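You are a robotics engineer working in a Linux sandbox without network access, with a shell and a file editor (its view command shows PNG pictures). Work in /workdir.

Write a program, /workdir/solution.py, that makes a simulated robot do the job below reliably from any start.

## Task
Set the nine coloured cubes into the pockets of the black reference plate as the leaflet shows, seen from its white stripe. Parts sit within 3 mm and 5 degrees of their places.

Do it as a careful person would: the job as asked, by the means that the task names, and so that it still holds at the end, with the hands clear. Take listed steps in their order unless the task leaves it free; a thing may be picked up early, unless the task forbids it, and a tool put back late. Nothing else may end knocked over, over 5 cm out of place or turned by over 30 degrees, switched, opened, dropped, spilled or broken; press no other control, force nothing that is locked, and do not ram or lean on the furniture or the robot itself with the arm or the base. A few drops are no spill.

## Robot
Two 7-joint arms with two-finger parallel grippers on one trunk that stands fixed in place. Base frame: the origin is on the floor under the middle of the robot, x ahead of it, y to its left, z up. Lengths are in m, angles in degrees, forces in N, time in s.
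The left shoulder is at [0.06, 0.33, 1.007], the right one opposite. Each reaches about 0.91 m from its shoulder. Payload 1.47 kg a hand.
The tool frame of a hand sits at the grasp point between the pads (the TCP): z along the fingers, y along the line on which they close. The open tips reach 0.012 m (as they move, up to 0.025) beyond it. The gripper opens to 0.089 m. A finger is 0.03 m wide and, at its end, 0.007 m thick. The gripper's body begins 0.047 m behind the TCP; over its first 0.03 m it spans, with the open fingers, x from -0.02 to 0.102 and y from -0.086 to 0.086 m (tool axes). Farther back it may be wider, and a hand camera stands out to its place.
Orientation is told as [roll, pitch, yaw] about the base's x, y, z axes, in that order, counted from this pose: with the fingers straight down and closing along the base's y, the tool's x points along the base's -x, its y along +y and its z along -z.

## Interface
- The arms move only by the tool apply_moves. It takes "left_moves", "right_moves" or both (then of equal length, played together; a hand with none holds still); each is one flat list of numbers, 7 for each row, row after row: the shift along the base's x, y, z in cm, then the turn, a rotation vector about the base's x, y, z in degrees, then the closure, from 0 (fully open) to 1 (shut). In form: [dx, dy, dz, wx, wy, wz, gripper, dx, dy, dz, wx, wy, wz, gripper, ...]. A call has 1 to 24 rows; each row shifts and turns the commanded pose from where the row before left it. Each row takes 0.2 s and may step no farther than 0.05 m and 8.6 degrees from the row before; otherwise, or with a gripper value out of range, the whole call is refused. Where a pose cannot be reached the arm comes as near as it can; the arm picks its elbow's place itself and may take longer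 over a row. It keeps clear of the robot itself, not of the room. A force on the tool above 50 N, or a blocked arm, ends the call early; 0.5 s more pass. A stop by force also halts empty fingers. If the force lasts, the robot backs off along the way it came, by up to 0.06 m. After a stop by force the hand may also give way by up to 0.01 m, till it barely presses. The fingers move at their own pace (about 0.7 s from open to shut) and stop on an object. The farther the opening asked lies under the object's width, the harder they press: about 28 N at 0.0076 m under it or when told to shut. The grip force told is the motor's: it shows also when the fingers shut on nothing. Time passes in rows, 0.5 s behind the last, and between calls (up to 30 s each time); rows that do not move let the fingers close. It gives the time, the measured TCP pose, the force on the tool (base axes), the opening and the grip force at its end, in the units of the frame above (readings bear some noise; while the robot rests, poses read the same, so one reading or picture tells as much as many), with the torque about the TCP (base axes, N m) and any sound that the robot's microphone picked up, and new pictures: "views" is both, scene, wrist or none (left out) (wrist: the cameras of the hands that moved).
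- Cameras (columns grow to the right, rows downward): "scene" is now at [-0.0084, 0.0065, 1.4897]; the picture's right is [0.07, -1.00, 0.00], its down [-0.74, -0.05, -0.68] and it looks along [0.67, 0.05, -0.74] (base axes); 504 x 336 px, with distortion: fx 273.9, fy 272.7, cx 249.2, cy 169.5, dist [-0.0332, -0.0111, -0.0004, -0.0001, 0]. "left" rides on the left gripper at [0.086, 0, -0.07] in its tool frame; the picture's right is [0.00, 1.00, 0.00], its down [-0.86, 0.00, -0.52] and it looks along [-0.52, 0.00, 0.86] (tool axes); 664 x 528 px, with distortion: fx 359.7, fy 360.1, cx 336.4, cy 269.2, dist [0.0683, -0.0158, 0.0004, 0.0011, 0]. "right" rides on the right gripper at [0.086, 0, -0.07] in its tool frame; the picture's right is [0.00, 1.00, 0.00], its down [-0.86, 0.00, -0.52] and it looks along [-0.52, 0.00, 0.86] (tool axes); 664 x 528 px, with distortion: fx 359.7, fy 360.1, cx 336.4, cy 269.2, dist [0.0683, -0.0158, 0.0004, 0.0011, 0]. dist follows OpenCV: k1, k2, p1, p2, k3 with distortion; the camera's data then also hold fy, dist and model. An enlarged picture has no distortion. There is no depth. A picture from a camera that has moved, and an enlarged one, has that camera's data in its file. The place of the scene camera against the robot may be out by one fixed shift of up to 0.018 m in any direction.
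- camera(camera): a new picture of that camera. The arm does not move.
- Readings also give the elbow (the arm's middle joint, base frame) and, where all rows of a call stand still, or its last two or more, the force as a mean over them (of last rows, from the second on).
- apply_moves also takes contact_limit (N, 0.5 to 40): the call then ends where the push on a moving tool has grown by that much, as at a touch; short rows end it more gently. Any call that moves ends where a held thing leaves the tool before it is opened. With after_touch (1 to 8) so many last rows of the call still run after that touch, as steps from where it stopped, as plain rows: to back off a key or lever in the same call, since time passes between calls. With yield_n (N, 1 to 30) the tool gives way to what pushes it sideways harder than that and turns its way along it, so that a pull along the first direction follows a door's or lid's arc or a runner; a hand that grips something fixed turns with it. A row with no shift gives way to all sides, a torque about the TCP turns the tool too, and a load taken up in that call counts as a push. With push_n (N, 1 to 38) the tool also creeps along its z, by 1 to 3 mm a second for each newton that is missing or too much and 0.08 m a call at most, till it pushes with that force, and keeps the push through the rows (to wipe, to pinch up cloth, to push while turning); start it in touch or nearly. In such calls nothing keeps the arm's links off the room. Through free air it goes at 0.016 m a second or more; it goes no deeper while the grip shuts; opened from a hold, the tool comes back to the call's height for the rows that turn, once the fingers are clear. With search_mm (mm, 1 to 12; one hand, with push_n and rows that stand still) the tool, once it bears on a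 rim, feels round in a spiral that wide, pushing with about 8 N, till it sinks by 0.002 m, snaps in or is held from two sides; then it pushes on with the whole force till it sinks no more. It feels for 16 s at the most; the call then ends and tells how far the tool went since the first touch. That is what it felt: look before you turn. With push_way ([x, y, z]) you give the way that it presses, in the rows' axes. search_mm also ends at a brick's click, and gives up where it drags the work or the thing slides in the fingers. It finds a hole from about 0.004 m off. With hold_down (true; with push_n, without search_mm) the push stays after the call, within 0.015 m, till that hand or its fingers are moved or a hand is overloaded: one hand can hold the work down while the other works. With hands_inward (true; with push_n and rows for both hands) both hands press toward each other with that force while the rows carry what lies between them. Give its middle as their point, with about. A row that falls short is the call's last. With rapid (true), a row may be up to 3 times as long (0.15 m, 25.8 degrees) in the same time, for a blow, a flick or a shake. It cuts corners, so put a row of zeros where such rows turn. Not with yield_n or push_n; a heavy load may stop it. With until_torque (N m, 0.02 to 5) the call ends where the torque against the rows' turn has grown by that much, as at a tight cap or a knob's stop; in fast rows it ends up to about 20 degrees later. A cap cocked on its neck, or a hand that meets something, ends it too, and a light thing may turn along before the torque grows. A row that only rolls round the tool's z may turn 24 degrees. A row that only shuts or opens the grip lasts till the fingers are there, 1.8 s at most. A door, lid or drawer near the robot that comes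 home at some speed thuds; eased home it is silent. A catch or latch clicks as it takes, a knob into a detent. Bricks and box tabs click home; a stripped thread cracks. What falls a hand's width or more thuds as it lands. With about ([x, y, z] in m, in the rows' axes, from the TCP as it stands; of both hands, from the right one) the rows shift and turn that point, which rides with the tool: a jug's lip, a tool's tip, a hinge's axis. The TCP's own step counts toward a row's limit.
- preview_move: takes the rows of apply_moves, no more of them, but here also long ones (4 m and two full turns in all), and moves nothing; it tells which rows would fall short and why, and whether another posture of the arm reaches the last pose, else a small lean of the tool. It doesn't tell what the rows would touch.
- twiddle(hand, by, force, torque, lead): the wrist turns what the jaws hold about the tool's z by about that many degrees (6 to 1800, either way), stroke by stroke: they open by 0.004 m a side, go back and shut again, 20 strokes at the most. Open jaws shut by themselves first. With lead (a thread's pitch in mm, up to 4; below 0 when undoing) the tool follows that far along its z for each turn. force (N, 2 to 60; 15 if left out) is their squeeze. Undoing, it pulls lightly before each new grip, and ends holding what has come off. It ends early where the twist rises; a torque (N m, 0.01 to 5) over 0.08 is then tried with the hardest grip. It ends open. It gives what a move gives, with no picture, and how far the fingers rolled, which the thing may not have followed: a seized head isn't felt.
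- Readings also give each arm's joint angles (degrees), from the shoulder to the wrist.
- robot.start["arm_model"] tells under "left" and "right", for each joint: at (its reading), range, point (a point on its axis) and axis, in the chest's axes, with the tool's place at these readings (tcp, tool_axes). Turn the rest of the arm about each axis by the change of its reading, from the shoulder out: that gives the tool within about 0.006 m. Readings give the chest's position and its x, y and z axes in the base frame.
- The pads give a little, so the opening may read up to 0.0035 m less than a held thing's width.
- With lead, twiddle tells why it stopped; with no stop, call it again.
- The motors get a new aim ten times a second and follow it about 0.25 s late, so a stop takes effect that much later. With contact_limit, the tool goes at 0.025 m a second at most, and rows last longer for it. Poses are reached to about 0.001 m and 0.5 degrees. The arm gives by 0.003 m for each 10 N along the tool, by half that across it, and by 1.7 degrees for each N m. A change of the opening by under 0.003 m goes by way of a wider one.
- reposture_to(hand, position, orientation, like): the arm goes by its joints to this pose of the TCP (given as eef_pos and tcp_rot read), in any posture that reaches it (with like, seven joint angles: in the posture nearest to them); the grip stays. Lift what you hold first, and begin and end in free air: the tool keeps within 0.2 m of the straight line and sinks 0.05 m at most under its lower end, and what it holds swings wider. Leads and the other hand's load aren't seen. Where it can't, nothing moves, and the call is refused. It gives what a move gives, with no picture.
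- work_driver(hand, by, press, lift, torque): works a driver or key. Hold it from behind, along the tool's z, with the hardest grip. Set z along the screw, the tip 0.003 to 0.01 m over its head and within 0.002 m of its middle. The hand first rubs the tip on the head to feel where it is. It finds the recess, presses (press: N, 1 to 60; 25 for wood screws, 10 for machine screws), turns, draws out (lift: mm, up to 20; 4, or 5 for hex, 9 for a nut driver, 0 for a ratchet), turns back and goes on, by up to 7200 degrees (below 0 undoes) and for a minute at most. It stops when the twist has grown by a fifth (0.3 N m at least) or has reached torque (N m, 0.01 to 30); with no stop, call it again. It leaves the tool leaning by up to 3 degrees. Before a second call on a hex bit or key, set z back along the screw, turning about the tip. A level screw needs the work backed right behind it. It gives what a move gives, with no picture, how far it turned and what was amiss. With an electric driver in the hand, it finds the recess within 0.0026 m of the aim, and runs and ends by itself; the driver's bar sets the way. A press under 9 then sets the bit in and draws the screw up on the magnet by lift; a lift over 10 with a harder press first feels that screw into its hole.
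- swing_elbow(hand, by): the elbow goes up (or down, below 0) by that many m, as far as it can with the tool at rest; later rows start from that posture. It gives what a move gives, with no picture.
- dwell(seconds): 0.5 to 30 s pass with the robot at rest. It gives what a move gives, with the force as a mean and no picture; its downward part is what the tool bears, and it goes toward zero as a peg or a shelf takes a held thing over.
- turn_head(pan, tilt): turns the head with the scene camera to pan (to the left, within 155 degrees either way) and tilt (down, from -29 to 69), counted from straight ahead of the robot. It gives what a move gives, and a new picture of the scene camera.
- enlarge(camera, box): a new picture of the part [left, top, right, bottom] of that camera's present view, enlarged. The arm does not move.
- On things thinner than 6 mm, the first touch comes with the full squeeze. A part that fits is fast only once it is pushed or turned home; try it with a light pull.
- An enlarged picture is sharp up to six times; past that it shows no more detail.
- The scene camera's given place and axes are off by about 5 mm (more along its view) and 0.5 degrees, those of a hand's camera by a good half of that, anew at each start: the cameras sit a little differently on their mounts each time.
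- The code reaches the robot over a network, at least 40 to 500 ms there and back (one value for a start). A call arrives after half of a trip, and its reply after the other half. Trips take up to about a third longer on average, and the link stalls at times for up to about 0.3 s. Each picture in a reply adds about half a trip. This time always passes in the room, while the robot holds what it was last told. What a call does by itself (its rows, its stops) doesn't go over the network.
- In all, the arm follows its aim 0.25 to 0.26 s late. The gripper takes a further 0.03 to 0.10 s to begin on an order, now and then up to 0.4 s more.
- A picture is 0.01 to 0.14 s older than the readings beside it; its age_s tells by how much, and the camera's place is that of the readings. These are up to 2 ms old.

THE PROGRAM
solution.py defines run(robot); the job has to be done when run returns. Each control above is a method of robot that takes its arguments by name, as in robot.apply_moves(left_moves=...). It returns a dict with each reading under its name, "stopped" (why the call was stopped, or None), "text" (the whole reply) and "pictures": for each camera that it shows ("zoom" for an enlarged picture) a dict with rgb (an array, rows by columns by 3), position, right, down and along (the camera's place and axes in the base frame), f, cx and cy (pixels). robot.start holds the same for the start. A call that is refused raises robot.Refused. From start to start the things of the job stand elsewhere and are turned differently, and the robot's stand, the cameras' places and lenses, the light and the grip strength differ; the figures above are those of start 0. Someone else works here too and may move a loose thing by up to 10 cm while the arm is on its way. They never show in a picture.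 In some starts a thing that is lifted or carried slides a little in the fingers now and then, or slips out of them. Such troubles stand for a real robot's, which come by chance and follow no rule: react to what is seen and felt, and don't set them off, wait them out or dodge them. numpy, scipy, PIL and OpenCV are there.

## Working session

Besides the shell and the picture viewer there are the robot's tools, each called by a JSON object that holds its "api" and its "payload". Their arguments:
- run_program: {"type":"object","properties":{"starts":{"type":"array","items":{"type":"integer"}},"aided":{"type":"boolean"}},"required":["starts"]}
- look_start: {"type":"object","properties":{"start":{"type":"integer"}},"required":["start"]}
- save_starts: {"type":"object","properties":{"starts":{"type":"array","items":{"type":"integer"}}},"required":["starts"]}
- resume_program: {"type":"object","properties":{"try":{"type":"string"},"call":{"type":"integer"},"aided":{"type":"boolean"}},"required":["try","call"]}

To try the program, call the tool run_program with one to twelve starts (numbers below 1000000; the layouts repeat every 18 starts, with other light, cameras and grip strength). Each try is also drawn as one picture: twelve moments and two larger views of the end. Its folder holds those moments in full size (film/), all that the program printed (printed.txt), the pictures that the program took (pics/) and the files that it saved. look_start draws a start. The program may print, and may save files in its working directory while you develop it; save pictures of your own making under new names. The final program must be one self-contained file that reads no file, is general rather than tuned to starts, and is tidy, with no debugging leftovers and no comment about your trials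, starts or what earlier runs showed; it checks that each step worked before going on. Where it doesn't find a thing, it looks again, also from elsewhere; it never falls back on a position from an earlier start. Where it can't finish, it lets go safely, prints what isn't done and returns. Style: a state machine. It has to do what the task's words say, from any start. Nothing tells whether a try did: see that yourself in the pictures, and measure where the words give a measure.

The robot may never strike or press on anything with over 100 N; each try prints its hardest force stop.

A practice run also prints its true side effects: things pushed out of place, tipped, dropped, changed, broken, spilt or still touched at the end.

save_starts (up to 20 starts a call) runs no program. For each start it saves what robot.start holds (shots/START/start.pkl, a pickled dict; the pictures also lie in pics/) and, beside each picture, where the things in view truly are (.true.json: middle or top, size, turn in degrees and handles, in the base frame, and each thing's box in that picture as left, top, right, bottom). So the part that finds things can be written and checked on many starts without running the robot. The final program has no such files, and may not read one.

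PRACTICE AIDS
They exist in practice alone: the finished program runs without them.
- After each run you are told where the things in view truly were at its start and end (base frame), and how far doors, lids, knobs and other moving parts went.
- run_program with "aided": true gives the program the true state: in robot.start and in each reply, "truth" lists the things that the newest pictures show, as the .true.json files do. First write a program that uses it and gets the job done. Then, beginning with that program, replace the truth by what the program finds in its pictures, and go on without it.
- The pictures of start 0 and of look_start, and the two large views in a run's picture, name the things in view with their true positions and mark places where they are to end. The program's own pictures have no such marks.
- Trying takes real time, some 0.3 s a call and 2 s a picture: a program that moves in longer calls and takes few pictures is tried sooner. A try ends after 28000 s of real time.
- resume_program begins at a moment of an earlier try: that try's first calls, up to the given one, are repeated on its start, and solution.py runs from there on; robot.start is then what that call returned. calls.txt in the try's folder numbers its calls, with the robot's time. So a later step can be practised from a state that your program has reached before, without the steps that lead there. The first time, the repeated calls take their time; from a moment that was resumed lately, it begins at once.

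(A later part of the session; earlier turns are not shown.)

{"api": "run_program", "payload": {"starts": [18,21,22,24,25,27,29,30,31,32,33,35], "aided": true}}

```text
start 18: the program ran to its end; ended at 516 s after 340 calls; force stops 0; side effects: none; picture: runs/010_start18/film.png
truly, at the start (base frame, m): reference plate middle [0.584, 0.27, 0.859], turned 172.0 degrees; reference cube middle [0.671, -0.227, 0.865], turned 177.0 degrees; reference cube middle [0.638, -0.103, 0.869], turned -88.0 degrees; reference cube middle [0.473, -0.102, 0.865], turned 157.0 degrees; reference cube middle [0.551, -0.196, 0.865], turned 34.0 degrees; reference cube middle [0.611, -0.205, 0.865], turned -100.0 degrees; reference cube middle [0.471, 0.086, 0.865], turned -73.0 degrees; reference cube middle [0.586, -0.103, 0.869], turned -95.0 degrees; reference cube middle [0.594, -0.031, 0.869], turned -18.0 degrees; reference cube middle [0.633, 0.047, 0.869], turned -168.0 degrees; shallow tray middle [0.585, -0.035, 0.857], turned -90.0 degrees; screwdriver button middle [0.725, -0.312, 0.965], slid to -0.0 (shut 0.0, open 0.002); electric screwdriver middle [0.741, -0.261, 0.938], turned 72.0 degrees
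truly, at the end (base frame, m): reference plate middle [0.584, 0.27, 0.859], turned 172.0 degrees; reference cube middle [0.623, 0.212, 0.873], turned 172.0 degrees; reference cube middle [0.638, -0.103, 0.869], turned -88.0 degrees; reference cube middle [0.531, 0.224, 0.873], turned 172.0 degrees; reference cube middle [0.55, -0.197, 0.865], turned 34.0 degrees; reference cube middle [0.584, 0.265, 0.873], turned -7.0 degrees; reference cube middle [0.536, 0.271, 0.873], turned -8.0 degrees; reference cube middle [0.586, -0.103, 0.869], turned -95.0 degrees; reference cube middle [0.594, -0.031, 0.869], turned -18.0 degrees; reference cube middle [0.633, 0.047, 0.869], turned -168.0 degrees
truly, parts that move: screwdriver button slides from 0 (shut) to 2 (open) mm: -0 at the start, -0 to -0 on the way, -0 at the end; screwdriver bit turns from 0 (shut) to 360 (open) degrees: 0 at the start, 0 to 0 on the way, 0 at the end; power switch turns from 0 (shut) to 90 (open) degrees: 90 at the start, 90 to 90 on the way, 90 at the end; clamp switch turns from -25 (shut) to 25 (open) degrees: -25 at the start, -25 to -25 on the way, -25 at the end
The white cube is left out: neither hand can take it to its pocket. | The plate is no longer where it was. | The yellow cube is well off its pocket. | The yellow cube needs another way into its pocket. | The blue cube is well off its pocket. | The blue cube needs another way into its pocket. | The orange cube is well off its pocket. | The orange cube needs another way into its pocket. | Not done: the red cube is not in its pocket (stopped early). | Not done: the orange cube is not in its pocket (stopped early). | Not done: the pink cube is not in its pocket (stopped early). | Not done: the brown cube is not in its pocket (stopped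 early). | Not done: the white cube is not in its pocket (neither hand can take it to its pocket). | setbacks 40 searches 0

start 21: the program ran to its end; ended at 366 s after 258 calls; force stops 0; side effects: none; picture: runs/010_start21/film.png
truly, at the start (base frame, m): reference plate middle [0.575, 0.25, 0.859], turned -1.0 degrees; reference cube middle [0.581, -0.195, 0.865], turned 176.0 degrees; reference cube middle [0.468, -0.067, 0.865], turned 79.0 degrees; reference cube middle [0.53, 0.049, 0.869], turned -13.0 degrees; reference cube middle [0.481, -0.003, 0.865], turned 178.0 degrees; reference cube middle [0.563, -0.032, 0.869], turned 81.0 degrees; reference cube middle [0.475, 0.081, 0.865], turned 100.0 degrees; reference cube middle [0.644, -0.116, 0.869], turned 53.0 degrees; reference cube middle [0.583, 0.102, 0.865], turned -59.0 degrees; reference cube middle [0.584, -0.09, 0.869], turned -114.0 degrees; shallow tray middle [0.585, -0.035, 0.857], turned -90.0 degrees
truly, at the end (base frame, m): reference plate middle [0.574, 0.25, 0.859], turned -1.0 degrees; reference cube middle [0.527, 0.304, 0.873], turned 179.0 degrees; reference cube middle [0.574, 0.303, 0.873], turned 89.0 degrees; reference cube middle [0.621, 0.303, 0.873], turned -1.0 degrees; reference cube middle [0.527, 0.257, 0.873], turned 179.0 degrees; reference cube middle [0.573, 0.256, 0.873], turned 89.0 degrees; reference cube middle [0.622, 0.256, 0.873], turned 89.0 degrees; reference cube middle [0.526, 0.209, 0.873], turned 90.0 degrees; reference cube middle [0.573, 0.209, 0.873], turned -90.0 degrees; reference cube middle [0.62, 0.208, 0.873], turned -90.0 degrees
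truly, parts that move: screwdriver button slides from 0 (shut) to 2 (open) mm: -0 at the start, -0 to -0 on the way, -0 at the end; power switch turns from 0 (shut) to 90 (open) degrees: 90 at the start, 90 to 90 on the way, 90 at the end; screwdriver bit turns from 0 (shut) to 360 (open) degrees: 0 at the start, 0 to 0 on the way, 0 at the end
The purple cube slipped out of the fingers. | All nine cubes sit in their pockets. | setbacks 1 searches 1

start 22: the program ran to its end; ended at 359 s after 338 calls; force stops 0; side effects: none; picture: runs/010_start22/film.png
truly, at the start (base frame, m): reference plate middle [0.479, 0.325, 0.859], turned -33.0 degrees; reference cube middle [0.484, 0.016, 0.869], turned -98.0 degrees; reference cube middle [0.474, -0.153, 0.865], turned -67.0 degrees; reference cube middle [0.528, -0.199, 0.865], turned 0.0 degrees; reference cube middle [0.538, 0.016, 0.869], turned -83.0 degrees; reference cube middle [0.422, 0.025, 0.869], turned -161.0 degrees; reference cube middle [0.431, 0.083, 0.869], turned -84.0 degrees; reference cube middle [0.523, -0.042, 0.869], turned 22.0 degrees; reference cube middle [0.37, 0.026, 0.865], turned -25.0 degrees; reference cube middle [0.477, 0.16, 0.865], turned -58.0 degrees; shallow tray middle [0.485, 0.015, 0.857], turned -90.0 degrees; electric screwdriver middle [0.641, -0.211, 0.938], turned 72.0 degrees; screwdriver stand middle [0.647, -0.193, 0.889], turned -108.0 degrees
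truly, at the end (base frame, m): reference plate middle [0.479, 0.325, 0.859], turned -33.0 degrees; reference cube middle [0.484, 0.016, 0.869], turned -98.0 degrees; reference cube middle [0.474, -0.153, 0.865], turned -67.0 degrees; reference cube middle [0.528, -0.199, 0.865], turned 0.0 degrees; reference cube middle [0.538, 0.016, 0.869], turned -83.0 degrees; reference cube middle [0.422, 0.025, 0.869], turned -161.0 degrees; reference cube middle [0.431, 0.083, 0.869], turned -84.0 degrees; reference cube middle [0.523, -0.042, 0.869], turned 22.0 degrees; reference cube middle [0.37, 0.026, 0.865], turned -25.0 degrees; reference cube middle [0.477, 0.16, 0.865], turned -58.0 degrees; data cable middle [0.678, 0.515, 0.969]; clamp switch middle [0.682, -0.448, 0.926], turned to -25.0 degrees (shut -25.0, open 25.0); scan button middle [0.69, -0.568, 0.912], slid to -0.0 (shut 0.0, open 0.004); turn button middle [0.69, -0.508, 0.912], slid to -0.0 (shut 0.0, open 0.004)
truly, parts that move: clamp switch turns from -25 (shut) to 25 (open) degrees: -25 at the start, -25 to -25 on the way, -25 at the end; scan button slides from 0 (shut) to 4 (open) mm: -0 at the start, -0 to -0 on the way, -0 at the end; turn button slides from 0 (shut) to 4 (open) mm: -0 at the start, -0 to -0 on the way, -0 at the end
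The plate is no longer where it was. | Not done: the red cube is not in its pocket (stopped early). | Not done: the orange cube is not in its pocket (stopped early). | Not done: the yellow cube is not in its pocket (stopped early). | Not done: the green cube is not in its pocket (stopped early). | Not done: the blue cube is not in its pocket (stopped early). | Not done: the purple cube is not in its pocket (stopped early). | Not done: the pink cube is not in its pocket (stopped early). | Not done: the brown cube is not in its pocket (stopped early). | Not done: the white cube is not in its pocket (stopped early). | setbacks 40 searches 0

start 24: the program ran to its end; ended at 656 s after 406 calls; force stops 0; side effects: none; picture: runs/010_start24/film.png
truly, at the start (base frame, m): reference plate middle [0.634, 0.176, 0.859], turned -113.0 degrees; reference cube middle [0.527, -0.109, 0.865], turned 111.0 degrees; reference cube middle [0.708, -0.293, 0.865], turned -174.0 degrees; reference cube middle [0.69, -0.019, 0.869], turned -83.0 degrees; reference cube middle [0.695, -0.108, 0.869], turned 104.0 degrees; reference cube middle [0.524, -0.051, 0.865], turned 63.0 degrees; reference cube middle [0.642, -0.15, 0.869], turned 161.0 degrees; reference cube middle [0.652, -0.244, 0.865], turned 108.0 degrees; reference cube middle [0.635, -0.019, 0.869], turned -91.0 degrees; reference cube middle [0.631, -0.069, 0.869], turned 67.0 degrees; shallow tray middle [0.635, -0.085, 0.857], turned -90.0 degrees
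truly, at the end (base frame, m): reference plate middle [0.634, 0.176, 0.859], turned -113.0 degrees; reference cube middle [0.702, 0.198, 0.873], turned 156.0 degrees; reference cube middle [0.708, -0.293, 0.865], turned -174.0 degrees; reference cube middle [0.664, 0.112, 0.873], turned -24.0 degrees; reference cube middle [0.659, 0.217, 0.873], turned 157.0 degrees; reference cube middle [0.641, 0.173, 0.873], turned 157.0 degrees; reference cube middle [0.623, 0.131, 0.873], turned 157.0 degrees; reference cube middle [0.59, -0.077, 0.869], turned 180.0 degrees; reference cube middle [0.597, 0.192, 0.873], turned -23.0 degrees; reference cube middle [0.578, 0.149, 0.873], turned 157.0 degrees
truly, parts that move: screwdriver button slides from 0 (shut) to 2 (open) mm: -0 at the start, -0 to -0 on the way, -0 at the end; power switch turns from 0 (shut) to 90 (open) degrees: 90 at the start, 90 to 90 on the way, 90 at the end; clamp switch turns from -25 (shut) to 25 (open) degrees: -25 at the start, -25 to -25 on the way, -25 at the end; screwdriver bit turns from 0 (shut) to 360 (open) degrees: 0 at the start, 0 to 0 on the way, 0 at the end
The white cube is not under the hand. | The white cube is left out: neither hand can take it to its pocket. | The blue cube is well off its pocket. | The blue cube needs another way into its pocket. | The orange cube is well off its pocket. | The orange cube needs another way into its pocket. | The red cube is well off its pocket. | The red cube needs another way into its pocket. | The pink cube is well off its pocket. | The pink cube needs another way into its pocket. | Not done: the pink cube is not in its pocket (stopped early). | Not done: the white cube is not in its pocket (neither hand can take it to its pocket). | setbacks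 40 searches 0

start 25: the program ran to its end; ended at 438 s after 271 calls; force stops 0; side effects: none; picture: runs/010_start25/film.png
truly, at the start (base frame, m): reference plate middle [0.627, 0.118, 0.859], turned -28.0 degrees; reference cube middle [0.673, -0.188, 0.869], turned 20.0 degrees; reference cube middle [0.606, -0.373, 0.865], turned 113.0 degrees; reference cube middle [0.521, -0.038, 0.865], turned 66.0 degrees; reference cube middle [0.69, -0.112, 0.869], turned 154.0 degrees; reference cube middle [0.697, -0.022, 0.865], turned 165.0 degrees; reference cube middle [0.587, -0.163, 0.869], turned -97.0 degrees; reference cube middle [0.681, -0.341, 0.865], turned 129.0 degrees; reference cube middle [0.695, -0.242, 0.869], turned 130.0 degrees; reference cube middle [0.521, -0.092, 0.865], turned -169.0 degrees
truly, at the end (base frame, m): reference plate middle [0.627, 0.118, 0.859], turned -28.0 degrees; reference cube middle [0.611, 0.187, 0.873], turned 152.0 degrees; reference cube middle [0.652, 0.165, 0.873], turned -118.0 degrees; reference cube middle [0.694, 0.143, 0.873], turned 62.0 degrees; reference cube middle [0.588, 0.146, 0.873], turned 152.0 degrees; reference cube middle [0.631, 0.124, 0.873], turned -118.0 degrees; reference cube middle [0.672, 0.102, 0.873], turned -28.0 degrees; reference cube middle [0.566, 0.105, 0.873], turned 152.0 degrees; reference cube middle [0.609, 0.082, 0.873], turned 152.0 degrees; reference cube middle [0.65, 0.06, 0.873], turned -118.0 degrees
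truly, parts that move: screwdriver button slides from 0 (shut) to 2 (open) mm: -0 at the start, -0 to -0 on the way, -0 at the end; power switch turns from 0 (shut) to 90 (open) degrees: 90 at the start, 90 to 90 on the way, 90 at the end; clamp switch turns from -25 (shut) to 25 (open) degrees: -25 at the start, -25 to -25 on the way, -25 at the end; screwdriver bit turns from 0 (shut) to 360 (open) degrees: 0 at the start, 0 to 0 on the way, 0 at the end
All nine cubes sit in their pockets. | setbacks 0 searches 1

start 27: the program ran to its end; ended at 424 s after 270 calls; force stops 0; side effects: none; picture: runs/010_start27/film.png
truly, at the start (base frame, m): reference plate middle [0.513, 0.227, 0.859], turned -4.0 degrees; reference cube middle [0.533, 0.048, 0.865], turned 85.0 degrees; reference cube middle [0.619, -0.238, 0.865], turned 164.0 degrees; reference cube middle [0.572, -0.129, 0.869], turned 90.0 degrees; reference cube middle [0.458, -0.262, 0.865], turned -59.0 degrees; reference cube middle [0.516, -0.162, 0.869], turned 21.0 degrees; reference cube middle [0.536, -0.245, 0.865], turned 164.0 degrees; reference cube middle [0.488, -0.053, 0.869], turned 16.0 degrees; reference cube middle [0.572, -0.082, 0.869], turned -88.0 degrees; reference cube middle [0.464, 0.079, 0.865], turned -92.0 degrees; shallow tray middle [0.535, -0.085, 0.857], turned -90.0 degrees; electric screwdriver middle [0.691, -0.311, 0.938], turned 72.0 degrees
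truly, at the end (base frame, m): reference plate middle [0.513, 0.227, 0.859], turned -4.0 degrees; reference cube middle [0.47, 0.284, 0.873], turned 86.0 degrees; reference cube middle [0.517, 0.28, 0.873], turned 176.0 degrees; reference cube middle [0.564, 0.277, 0.873], turned 86.0 degrees; reference cube middle [0.466, 0.237, 0.873], turned -4.0 degrees; reference cube middle [0.514, 0.233, 0.873], turned -4.0 degrees; reference cube middle [0.56, 0.23, 0.873], turned 176.0 degrees; reference cube middle [0.464, 0.19, 0.873], turned -4.0 degrees; reference cube middle [0.51, 0.186, 0.873], turned -95.0 degrees; reference cube middle [0.557, 0.182, 0.873], turned -94.0 degrees; screwdriver button middle [0.675, -0.362, 0.965], slid to -0.0 (shut 0.0, open 0.002)
truly, parts that move: power switch turns from 0 (shut) to 90 (open) degrees: 90 at the start, 90 to 90 on the way, 90 at the end; clamp switch turns from -25 (shut) to 25 (open) degrees: -25 at the start, -25 to -25 on the way, -25 at the end; screwdriver bit turns from 0 (shut) to 360 (open) degrees: 0 at the start, 0 to 0 on the way, 0 at the end; screwdriver button slides from 0 (shut) to 2 (open) mm: -0 at the start, -0 to -0 on the way, -0 at the end
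The yellow cube needs another way into its pocket. | All nine cubes sit in their pockets. | setbacks 1 searches 0

start 29: the program ran to its end; ended at 741 s after 583 calls; force stops 0; side effects: none; picture: runs/010_start29/film.png
truly, at the start (base frame, m): reference plate middle [0.612, 0.105, 0.859], turned 44.0 degrees; reference cube middle [0.593, -0.166, 0.869], turned 124.0 degrees; reference cube middle [0.688, -0.349, 0.865], turned -128.0 degrees; reference cube middle [0.667, -0.23, 0.869], turned 70.0 degrees; reference cube middle [0.52, -0.156, 0.865], turned 79.0 degrees; reference cube middle [0.598, -0.234, 0.869], turned -86.0 degrees; reference cube middle [0.666, -0.174, 0.869], turned -10.0 degrees; reference cube middle [0.662, -0.302, 0.865], turned -90.0 degrees; reference cube middle [0.676, -0.102, 0.869], turned 151.0 degrees; reference cube middle [0.574, -0.339, 0.865], turned -54.0 degrees; shallow tray middle [0.648, -0.164, 0.857], turned -88.0 degrees
truly, at the end (base frame, m): reference plate middle [0.612, 0.105, 0.859], turned 44.0 degrees; reference cube middle [0.541, 0.111, 0.873], turned 134.0 degrees; reference cube middle [0.575, 0.143, 0.873], turned -45.0 degrees; reference cube middle [0.608, 0.176, 0.873], turned 134.0 degrees; reference cube middle [0.574, 0.076, 0.873], turned 135.0 degrees; reference cube middle [0.608, 0.11, 0.873], turned -46.0 degrees; reference cube middle [0.642, 0.142, 0.873], turned 44.0 degrees; reference cube middle [0.663, -0.301, 0.865], turned -89.0 degrees; reference cube middle [0.641, 0.076, 0.873], turned -135.0 degrees; reference cube middle [0.675, 0.108, 0.873], turned 45.0 degrees
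truly, parts that move: screwdriver button slides from 0 (shut) to 2 (open) mm: -0 at the start, -0 to -0 on the way, -0 at the end; power switch turns from 0 (shut) to 90 (open) degrees: 90 at the start, 90 to 90 on the way, 90 at the end; screwdriver bit turns from 0 (shut) to 360 (open) degrees: 0 at the start, 0 to 0 on the way, 0 at the end
The fingers did not get hold of the purple cube. | The pink cube needs another way into its pocket. | The plate is not under the hand. | Not done: the pink cube is not in its pocket (stopped early). | setbacks 40 searches 0

start 30: the program ran to its end; ended at 383 s after 289 calls; force stops 0; side effects: none; picture: runs/010_start30/film.png
truly, at the start (base frame, m): reference plate middle [0.586, 0.096, 0.859], turned 150.0 degrees; reference cube middle [0.584, -0.184, 0.869], turned -98.0 degrees; reference cube middle [0.544, -0.043, 0.865], turned 100.0 degrees; reference cube middle [0.64, -0.119, 0.869], turned -83.0 degrees; reference cube middle [0.643, -0.328, 0.865], turned 161.0 degrees; reference cube middle [0.619, -0.379, 0.865], turned -21.0 degrees; reference cube middle [0.537, -0.102, 0.869], turned -19.0 degrees; reference cube middle [0.635, -0.204, 0.869], turned -115.0 degrees; reference cube middle [0.592, -0.32, 0.865], turned -159.0 degrees; reference cube middle [0.473, -0.076, 0.865], turned 85.0 degrees; shallow tray middle [0.585, -0.185, 0.857], turned -90.0 degrees; screwdriver button middle [0.725, -0.462, 0.965], slid to -0.0 (shut 0.0, open 0.002); electric screwdriver middle [0.741, -0.411, 0.938], turned 72.0 degrees
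truly, at the end (base frame, m): reference plate middle [0.586, 0.096, 0.859], turned 150.0 degrees; reference cube middle [0.601, 0.026, 0.873], turned -120.0 degrees; reference cube middle [0.559, 0.049, 0.873], turned 61.0 degrees; reference cube middle [0.518, 0.073, 0.873], turned -120.0 degrees; reference cube middle [0.643, -0.328, 0.865], turned 161.0 degrees; reference cube middle [0.619, -0.379, 0.865], turned -21.0 degrees; reference cube middle [0.537, -0.103, 0.869], turned -18.0 degrees; reference cube middle [0.635, -0.204, 0.869], turned -115.0 degrees; reference cube middle [0.592, -0.32, 0.865], turned -159.0 degrees; reference cube middle [0.473, -0.076, 0.865], turned 85.0 degrees; index card middle [0.62, 0.71, 0.85], turned -86.0 degrees
truly, parts that move: screwdriver button slides from 0 (shut) to 2 (open) mm: -0 at the start, -0 to -0 on the way, -0 at the end
The fingers did not get hold of the white cube. | The white cube is well off its pocket. | The white cube needs another way into its pocket. | The green cube is well off its pocket. | The yellow cube is well off its pocket. | The yellow cube needs another way into its pocket. | Not done: the red cube is not in its pocket (stopped early). | Not done: the orange cube is not in its pocket (stopped early). | Not done: the yellow cube is not in its pocket (stopped early). | Not done: the blue cube is not in its pocket (stopped early). | Not done: the pink cube is not in its pocket (stopped early). | Not done: the brown cube is not in its pocket (stopped early). | setbacks 40 searches 1

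start 31: the program ran to its end; ended at 101 s after 52 calls; force stops 0; side effects: none; picture: runs/010_start31/film.png
truly, at the start (base frame, m): reference plate middle [0.555, 0.115, 0.859], turned -91.0 degrees; reference cube middle [0.422, -0.007, 0.865], turned -100.0 degrees; reference cube middle [0.424, -0.158, 0.865], turned -85.0 degrees; reference cube middle [0.433, 0.113, 0.865], turned -99.0 degrees; reference cube middle [0.548, -0.148, 0.869], turned 109.0 degrees; reference cube middle [0.592, -0.263, 0.865], turned -179.0 degrees; reference cube middle [0.489, -0.107, 0.869], turned 122.0 degrees; reference cube middle [0.489, -0.189, 0.869], turned 127.0 degrees; reference cube middle [0.547, -0.082, 0.869], turned -83.0 degrees; reference cube middle [0.576, -0.33, 0.865], turned -89.0 degrees; shallow tray middle [0.544, -0.128, 0.857], turned -87.0 degrees; electric screwdriver middle [0.691, -0.361, 0.938], turned 72.0 degrees
truly, at the end (base frame, m): reference plate middle [0.555, 0.115, 0.859], turned -91.0 degrees; reference cube middle [0.422, -0.007, 0.865], turned -100.0 degrees; reference cube middle [0.424, -0.158, 0.865], turned -85.0 degrees; reference cube middle [0.433, 0.113, 0.865], turned -99.0 degrees; reference cube middle [0.548, -0.148, 0.869], turned 109.0 degrees; reference cube middle [0.592, -0.263, 0.865], turned -179.0 degrees; reference cube middle [0.489, -0.107, 0.869], turned 122.0 degrees; reference cube middle [0.489, -0.189, 0.869], turned 127.0 degrees; reference cube middle [0.547, -0.082, 0.869], turned -83.0 degrees; reference cube middle [0.576, -0.33, 0.865], turned -89.0 degrees; index card middle [0.57, 0.76, 0.85], turned -86.0 degrees
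truly, parts that move: black lens turns from 0 (shut) to 120 (open) degrees: 60 at the start, 60 to 60 on the way, 60 at the end
The plate is not to be found. | Not done: the red cube is not in its pocket (stopped early). | Not done: the orange cube is not in its pocket (stopped early). | Not done: the yellow cube is not in its pocket (stopped early). | Not done: the green cube is not in its pocket (stopped early). | Not done: the blue cube is not in its pocket (stopped early). | Not done: the purple cube is not in its pocket (stopped early). | Not done: the pink cube is not in its pocket (stopped early). | Not done: the brown cube is not in its pocket (stopped early). | Not done: the white cube is not in its pocket (stopped early). | setbacks 1 searches 0

start 32: the program ran to its end; ended at 362 s after 240 calls; force stops 0; side effects: none; picture: runs/010_start32/film.png
truly, at the start (base frame, m): reference plate middle [0.522, 0.291, 0.859], turned 22.0 degrees; reference cube middle [0.534, -0.034, 0.869], turned -98.0 degrees; reference cube middle [0.588, -0.103, 0.869], turned -88.0 degrees; reference cube middle [0.42, -0.088, 0.865], turned -7.0 degrees; reference cube middle [0.494, 0.115, 0.865], turned -86.0 degrees; reference cube middle [0.58, -0.225, 0.865], turned -86.0 degrees; reference cube middle [0.475, -0.016, 0.869], turned 52.0 degrees; reference cube middle [0.516, -0.218, 0.865], turned -47.0 degrees; reference cube middle [0.549, 0.132, 0.865], turned 11.0 degrees; reference cube middle [0.507, -0.108, 0.869], turned -69.0 degrees; shallow tray middle [0.535, -0.035, 0.857], turned -90.0 degrees; data cable middle [0.728, 0.465, 0.969]; electric screwdriver middle [0.691, -0.261, 0.938], turned 72.0 degrees
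truly, at the end (base frame, m): reference plate middle [0.522, 0.291, 0.859], turned 22.0 degrees; reference cube middle [0.459, 0.323, 0.873], turned -68.0 degrees; reference cube middle [0.503, 0.34, 0.873], turned -69.0 degrees; reference cube middle [0.546, 0.358, 0.873], turned 22.0 degrees; reference cube middle [0.476, 0.279, 0.873], turned -68.0 degrees; reference cube middle [0.519, 0.297, 0.873], turned -68.0 degrees; reference cube middle [0.564, 0.314, 0.873], turned 22.0 degrees; reference cube middle [0.494, 0.236, 0.873], turned 22.0 degrees; reference cube middle [0.537, 0.253, 0.873], turned 22.0 degrees; reference cube middle [0.581, 0.27, 0.873], turned -68.0 degrees
truly, parts that move: screwdriver button slides from 0 (shut) to 2 (open) mm: -0 at the start, -0 to -0 on the way, -0 at the end; tools drawer slides from 0 (shut) to 380 (open) mm: 0 at the start, 0 to 0 on the way, 0 at the end; power switch turns from 0 (shut) to 90 (open) degrees: 90 at the start, 90 to 90 on the way, 90 at the end; screwdriver bit turns from 0 (shut) to 360 (open) degrees: 0 at the start, 0 to 0 on the way, 0 at the end; clamp switch turns from -25 (shut) to 25 (open) degrees: -25 at the start, -25 to -25 on the way, -25 at the end
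All nine cubes sit in their pockets. | setbacks 0 searches 0

start 33: the program ran to its end; ended at 686 s after 455 calls; force stops 0; side effects: none; picture: runs/010_start33/film.png
truly, at the start (base frame, m): reference plate middle [0.627, 0.232, 0.859], turned 128.0 degrees; reference cube middle [0.631, -0.251, 0.865], turned 164.0 degrees; reference cube middle [0.695, -0.079, 0.869], turned 120.0 degrees; reference cube middle [0.702, 0.087, 0.865], turned -82.0 degrees; reference cube middle [0.713, -0.244, 0.865], turned 19.0 degrees; reference cube middle [0.518, -0.1, 0.865], turned 177.0 degrees; reference cube middle [0.659, -0.151, 0.869], turned -154.0 degrees; reference cube middle [0.52, 0.001, 0.865], turned 8.0 degrees; reference cube middle [0.697, -0.304, 0.865], turned 12.0 degrees; reference cube middle [0.619, -0.092, 0.869], turned 20.0 degrees; shallow tray middle [0.635, -0.085, 0.857], turned -90.0 degrees
truly, at the end (base frame, m): reference plate middle [0.627, 0.232, 0.859], turned 128.0 degrees; reference cube middle [0.615, 0.163, 0.873], turned -141.0 degrees; reference cube middle [0.585, 0.2, 0.873], turned -142.0 degrees; reference cube middle [0.556, 0.236, 0.873], turned -52.0 degrees; reference cube middle [0.651, 0.192, 0.873], turned 38.0 degrees; reference cube middle [0.622, 0.229, 0.873], turned -142.0 degrees; reference cube middle [0.593, 0.266, 0.873], turned -52.0 degrees; reference cube middle [0.52, 0.001, 0.865], turned 8.0 degrees; reference cube middle [0.585, -0.077, 0.869], turned 0.0 degrees; reference cube middle [0.63, 0.295, 0.873], turned 38.0 degrees
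truly, parts that move: screwdriver button slides from 0 (shut) to 2 (open) mm: -0 at the start, -0 to -0 on the way, -0 at the end; power switch turns from 0 (shut) to 90 (open) degrees: 90 at the start, 90 to 90 on the way, 90 at the end; clamp switch turns from -25 (shut) to 25 (open) degrees: -25 at the start, -25 to -25 on the way, -25 at the end; screwdriver bit turns from 0 (shut) to 360 (open) degrees: 0 at the start, 0 to 0 on the way, 0 at the end; tools drawer slides from 0 (shut) to 380 (open) mm: 0 at the start, 0 to 0 on the way, 0 at the end
The yellow cube is well off its pocket. | The yellow cube needs another way into its pocket. | The blue cube is well off its pocket. | The blue cube needs another way into its pocket. | The blue cube does not sit right. | The plate is no longer where it was. | The orange cube did not get over its goal. | The orange cube is well off its pocket. | The orange cube needs another way into its pocket. | The brown cube is well off its pocket. | The brown cube needs another way into its pocket. | The red cube is well off its pocket. | The red cube needs another way into its pocket. | Not done: the red cube is not in its pocket (stopped early). | Not done: the pink cube is not in its pocket (stopped early). | setbacks 40 searches 1

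start 35: the program ran to its end; ended at 393 s after 253 calls; force stops 0; side effects: none; picture: runs/010_start35/film.png
truly, at the start (base frame, m): reference plate middle [0.521, 0.193, 0.859], turned -9.0 degrees; reference cube middle [0.492, -0.075, 0.869], turned 30.0 degrees; reference cube middle [0.623, -0.257, 0.865], turned 8.0 degrees; reference cube middle [0.59, -0.019, 0.869], turned -83.0 degrees; reference cube middle [0.431, -0.087, 0.865], turned 91.0 degrees; reference cube middle [0.562, -0.282, 0.865], turned 15.0 degrees; reference cube middle [0.541, -0.095, 0.869], turned -87.0 degrees; reference cube middle [0.482, -0.263, 0.865], turned -113.0 degrees; reference cube middle [0.501, -0.165, 0.869], turned -56.0 degrees; reference cube middle [0.424, -0.014, 0.865], turned 125.0 degrees; shallow tray middle [0.535, -0.085, 0.857], turned -90.0 degrees; electric screwdriver middle [0.691, -0.311, 0.938], turned 72.0 degrees; screwdriver stand middle [0.697, -0.293, 0.889], turned -108.0 degrees
truly, at the end (base frame, m): reference plate middle [0.519, 0.191, 0.859], turned -9.0 degrees; reference cube middle [0.481, 0.251, 0.873], turned -8.0 degrees; reference cube middle [0.527, 0.244, 0.873], turned -9.0 degrees; reference cube middle [0.573, 0.236, 0.873], turned -8.0 degrees; reference cube middle [0.474, 0.205, 0.873], turned 81.0 degrees; reference cube middle [0.52, 0.198, 0.873], turned 81.0 degrees; reference cube middle [0.566, 0.19, 0.873], turned -99.0 degrees; reference cube middle [0.466, 0.158, 0.873], turned -99.0 degrees; reference cube middle [0.513, 0.151, 0.873], turned -98.0 degrees; reference cube middle [0.559, 0.143, 0.873], turned 82.0 degrees; screwdriver button middle [0.675, -0.362, 0.965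], slid to -0.0 (shut 0.0, open 0.002)
truly, parts that move: screwdriver button slides from 0 (shut) to 2 (open) mm: -0 at the start, -0 to -0 on the way, -0 at the end; power switch turns from 0 (shut) to 90 (open) degrees: 90 at the start, 90 to 90 on the way, 90 at the end; screwdriver bit turns from 0 (shut) to 360 (open) degrees: 0 at the start, 0 to 0 on the way, 0 at the end; clamp switch turns from -25 (shut) to 25 (open) degrees: -25 at the start, -25 to -25 on the way, -25 at the end
The white cube did not get over its goal. | The yellow cube needs another way into its pocket. | All nine cubes sit in their pockets. | setbacks 2 searches 2
```

```bash
cd /workdir && ls runs | tail -30 && wc -l dev/p*.py && cat dev/build.sh && head -c 5000 runs/010_start18/log.txt
```

```text
005_start0
006_start1
006_start2
006_start3
006_start4
006_start5
006_start6
006_start7
006_start8
006_start9
007_start1
008_start19
008_start23
008_start26
009_start20
009_start26
009_start28
009_start34
010_start18
010_start21
010_start22
010_start24
010_start25
010_start27
010_start29
010_start30
010_start31
010_start32
010_start33
010_start35
   747 dev/p1_old.py
   776 dev/p1_vision.py
   375 dev/p2_plan.py
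   457 dev/p3_job.py
    70 dev/p4_debug.py
  2425 total
#!/bin/bash
# usage: dev/build.sh [final]
cd /workdir
if [ "$1" = final ]; then cat dev/p1_vision.py dev/p2_plan.py dev/p3_job.py > solution.py
else cat dev/p1_vision.py dev/p2_plan.py dev/p3_job.py dev/p4_debug.py > solution.py; fi
cat dev/p1_vision.py dev/p2_plan.py dev/p3_job.py > dev/sol.py
python -c "import ast;ast.parse(open('solution.py').read());import sys;sys.path.insert(0,'dev');import sol" && wc -l solution.py
[6 11s 0.2c] prepare>READ_LEAFLET left mount p [0.76 1.41 8.17] r [-0.108  0.039 -0.058] right mount p [ 2.    4.48 -1.28] r [-0.243  0.055 -0.271]
[8 13s 0.2c] read_leaflet>MEASURE_PLATE (713.1 102.2 847.4 y-91.4 t60.0) purple white green yellow blue orange brown red pink
[12 18s 1.7c] measure_plate>SURVEY plate (583.8 270.7 868.0 y172.2 t0.0) bench 0.8500 head [-4.9 -5.4  0.9] sheet (708.3 96.7 848.3 y-91.4 t60.0)
[17 24s 2.6c] survey>CHOOSE re(597 -28 866) or(551 -193 865) ye(471 88 864) gr(668 -223 867) bl(609 -202 866) pu(473 -100 865) pi(588 -101 865) br(633 48 867) wh(715 -100 867)
[19 24s 0.1c] choose>APPROACH purple left (0, 0.0, 0.046) pick (472.9 -99.6 891.1 y-22.3 t0.0) tw24 drop (530.1 224.6 898.9 y-7.8 t0.0) tw5 spot False cost 0.2
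[22 34s 1.1c] approach>GRASP (472.9 -102.0 865.2 y-113.0 t0.2) (0, 0.0, 0.046)
[25 40s 0.0c] grasp>CARRY off [-0.4 -0.2 -0.8] w30.0
[28 46s 0.9c] carry>ALIGN held [-0.5  0.  24.6] [0.  0.  0.1] off [ 0.2 -0.3 47.8]
[31 51s 0.2c] align>INSERT held [-0.4  0.8 25. ] [0.  0.  0.2] off [-0.4  0.4 14. ] plate (584.0 270.9 868.5 y172.3 t0.0)
[32 54s 0.0c] insert>RELEASE held [-0.4  0.8 25. ] [0.  0.  0.2] off [ 0.4  0.  -0.4]
[35 57s 0.2c] release>SURVEY 
[40 62s 2.5c] survey>CHOOSE re(597 -28 866) or(551 -193 865) ye(471 88 864) gr(668 -223 867) bl(609 -202 866) pi(589 -101 865) br(634 49 867) wh(715 -100 867)
The white cube is left out: neither hand can take it to its pocket.
[40 62s 0.1c] choose>CHOOSE 
[42 62s 0.8c] choose>APPROACH green right (20, 0.0, 0.046) pick (659.3 -222.8 895.7 y-3.0 t20.0) tw13 drop (537.5 -60.0 895.5 y-0.0 t20.0) tw29 spot True cost 4.2
[45 72s 0.4c] approach>GRASP (669.8 -226.4 866.1 y-92.6 t0.1) (20, 0.0, 0.046)
[48 78s 0.0c] grasp>CARRY off [-0.5 -0.4  0.7] w30.2
[51 83s 1.4c] carry>SET_DOWN held [ 0.7 -0.  31. ] [-0. 20.  0.] off [-1.3 -0.2 56.4]
   call 53 apply_moves  touch in row 8 (
[53 90s 0.0c] set_down>RELEASE held [ 0.7 -0.  31. ] [-0. 20.  0.] off [ 0.  -1.   3.8]
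[55 93s 0.0c] release>SURVEY 
The plate is no longer where it was.
[59 98s 0.1c] survey>MEASURE_PLATE re(597 -28 866) or(551 -196 865) ye(471 88 864) gr(548 -61 870) bl(610 -203 866) pi(586 -103 869) br(631 47 871) wh(715 -100 867)
[66 107s 2.1c] measure_plate>SURVEY plate (584.0 270.7 867.9 y172.2 t0.0) bench 0.8499 head [-4.9 -5.4  0.9] sheet (708.3 96.7 848.3 y-91.4 t60.0)
[72 114s 2.2c] survey>CHOOSE re(596 -28 866) or(551 -193 865) ye(472 88 864) gr(551 -59 865) bl(609 -202 866) pi(589 -101 864) br(634 49 867) wh(641 -102 865)
[74 114s 0.0c] choose>APPROACH green left (0, 0.0, 0.046) pick (551.0 -59.4 890.7 y-1.9 t0.0) tw36 drop (623.4 211.8 898.8 y-7.8 t0.0) tw4 spot False cost 0.2
[77 124s 0.9c] approach>GRASP (547.8 -60.8 869.0 y-0.4 t0.0) (0, 0.0, 0.046)
[80 130s 0.0c] grasp>CARRY off [ 0.8 -0.2  0.1] w30.0
[83 136s 0.8c] carry>ALIGN held [ 1.2 -0.2 25.8] [ 0.   0.  -0.2] off [-1.2 -0.2 49.7]
[88 142s 0.4c] align>INSERT held [ 1.   0.1 25.7] [ 0.   0.  -0.2] off [ 0.2 -0.4 14. ] plate (583.8 270.3 868.4 y172.3 t0.0)
[89 145s 0.0c] insert>RELEASE held [ 1.   0.1 25.7] [ 0.   0.  -0.2] off [-0.7  0.1 -0. ]
[92 148s 0.2c] release>SURVEY 
[97 153s 2.2c] survey>CHOOSE re(597 -28 865) or(551 -193 865) ye(472 88 864) bl(609 -202 866) pi(589 -101 865) br(634 49 867) wh(641 -102 865)
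[99 153s 0.0c] choose>APPROACH yellow left (0, 0.0, 0.046) pick (471.6 87.8 890.1 y16.3 t0.0) tw47 drop (536.6 270.7 899.2 y82.3 t0.0) tw89 spot False cost 0.6
[102 162s 0.5c] approach>GRASP (471.4 85.8 864.8 y17.6 t0.2) (0, 0.0, 0.046)
[105 168s 0.0c] grasp>CARRY off [0.2 0.8 0.8] w30.0
[108 173s 0.6c] carry>ALIGN held [ 1.1  0.1 25.9] [ 0.   0.  -0.2] off [ 0.3  0.4 53.1]
The yellow cube is well off its pocket.
[113 179s 0.4c] align>CARRY held [ 1.8  0.3 15. ] [ -0.  -18.6  -0.1] off [-1.  -5.9 27.1] plate (583.9 270.0 868.0 y172.2 t0.0)
The yellow cube needs another way into its pocket.
[116 183s 0.7c] carry>CARRY held [ 1.   0.3 26.3] [ 0.   0.  -0.1] off [ 1.6  6.7 52.7]
[118 186s 0.6c] carry>ALIGN held [ 0.8  0.2 25.4] [ 0.   0.  -0.2] off [-0.2 -0.4 53. ]
[125 193s 0.6c] align>INSERT held [ 0.7  0.  25.9] [ 0.   0.  -0.2] off [-0.1 -0.1 13.7] plate (584.2 270.0 868.2 y172.2 t0.0)
[126 197s 0.0c] insert>RELEASE held [ 0.7  0.  25.9] [ 0.   0.  -0.2] off [ 0.5 -0.1  0.3]
[129 200s 0.2c] release>SURVEY 
[134 204s 2.0c] survey>CHOOSE re(597 -28 865) or(551 -193 865) bl(609 -202 866) pi(589 -101 865) br(633 49 867) wh(642 -102 865)
[136 204s 0.0c] choose>APPROACH blue left (20, 0.0, 0.046) pick (600.3 -200.1 894.9 y-11.2 t20.0) tw33 drop (574.6 265.3 901.5 y-7.8 t20.0) tw-1 spot False cost 3.9
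[139 214s 0.6c] approach>GRASP (610.4 -204.4 865.7 y-99.5 t0.0) (20, 0.0, 0.046)
[142 221s 0.0c] grasp>CARRY off [-0.   0.3  0.2] w30.1
[145 228s 0.6c] carry>ALIGN held [ 1.7  0.1 31. ] [ 0.  20.  -0.1] off [-0.7 -1.  48.7]
The blue cube is well off its pocket.
[148 232s 0.2c] align>CARRY held [-1.7  0.  25.4] [-0.  29.2  0.1] off [ 4.6 -0.3 22.3] plate (584.2 270.1 868.3 y172.2 t0.0)
[151 236s 0.6c]
```

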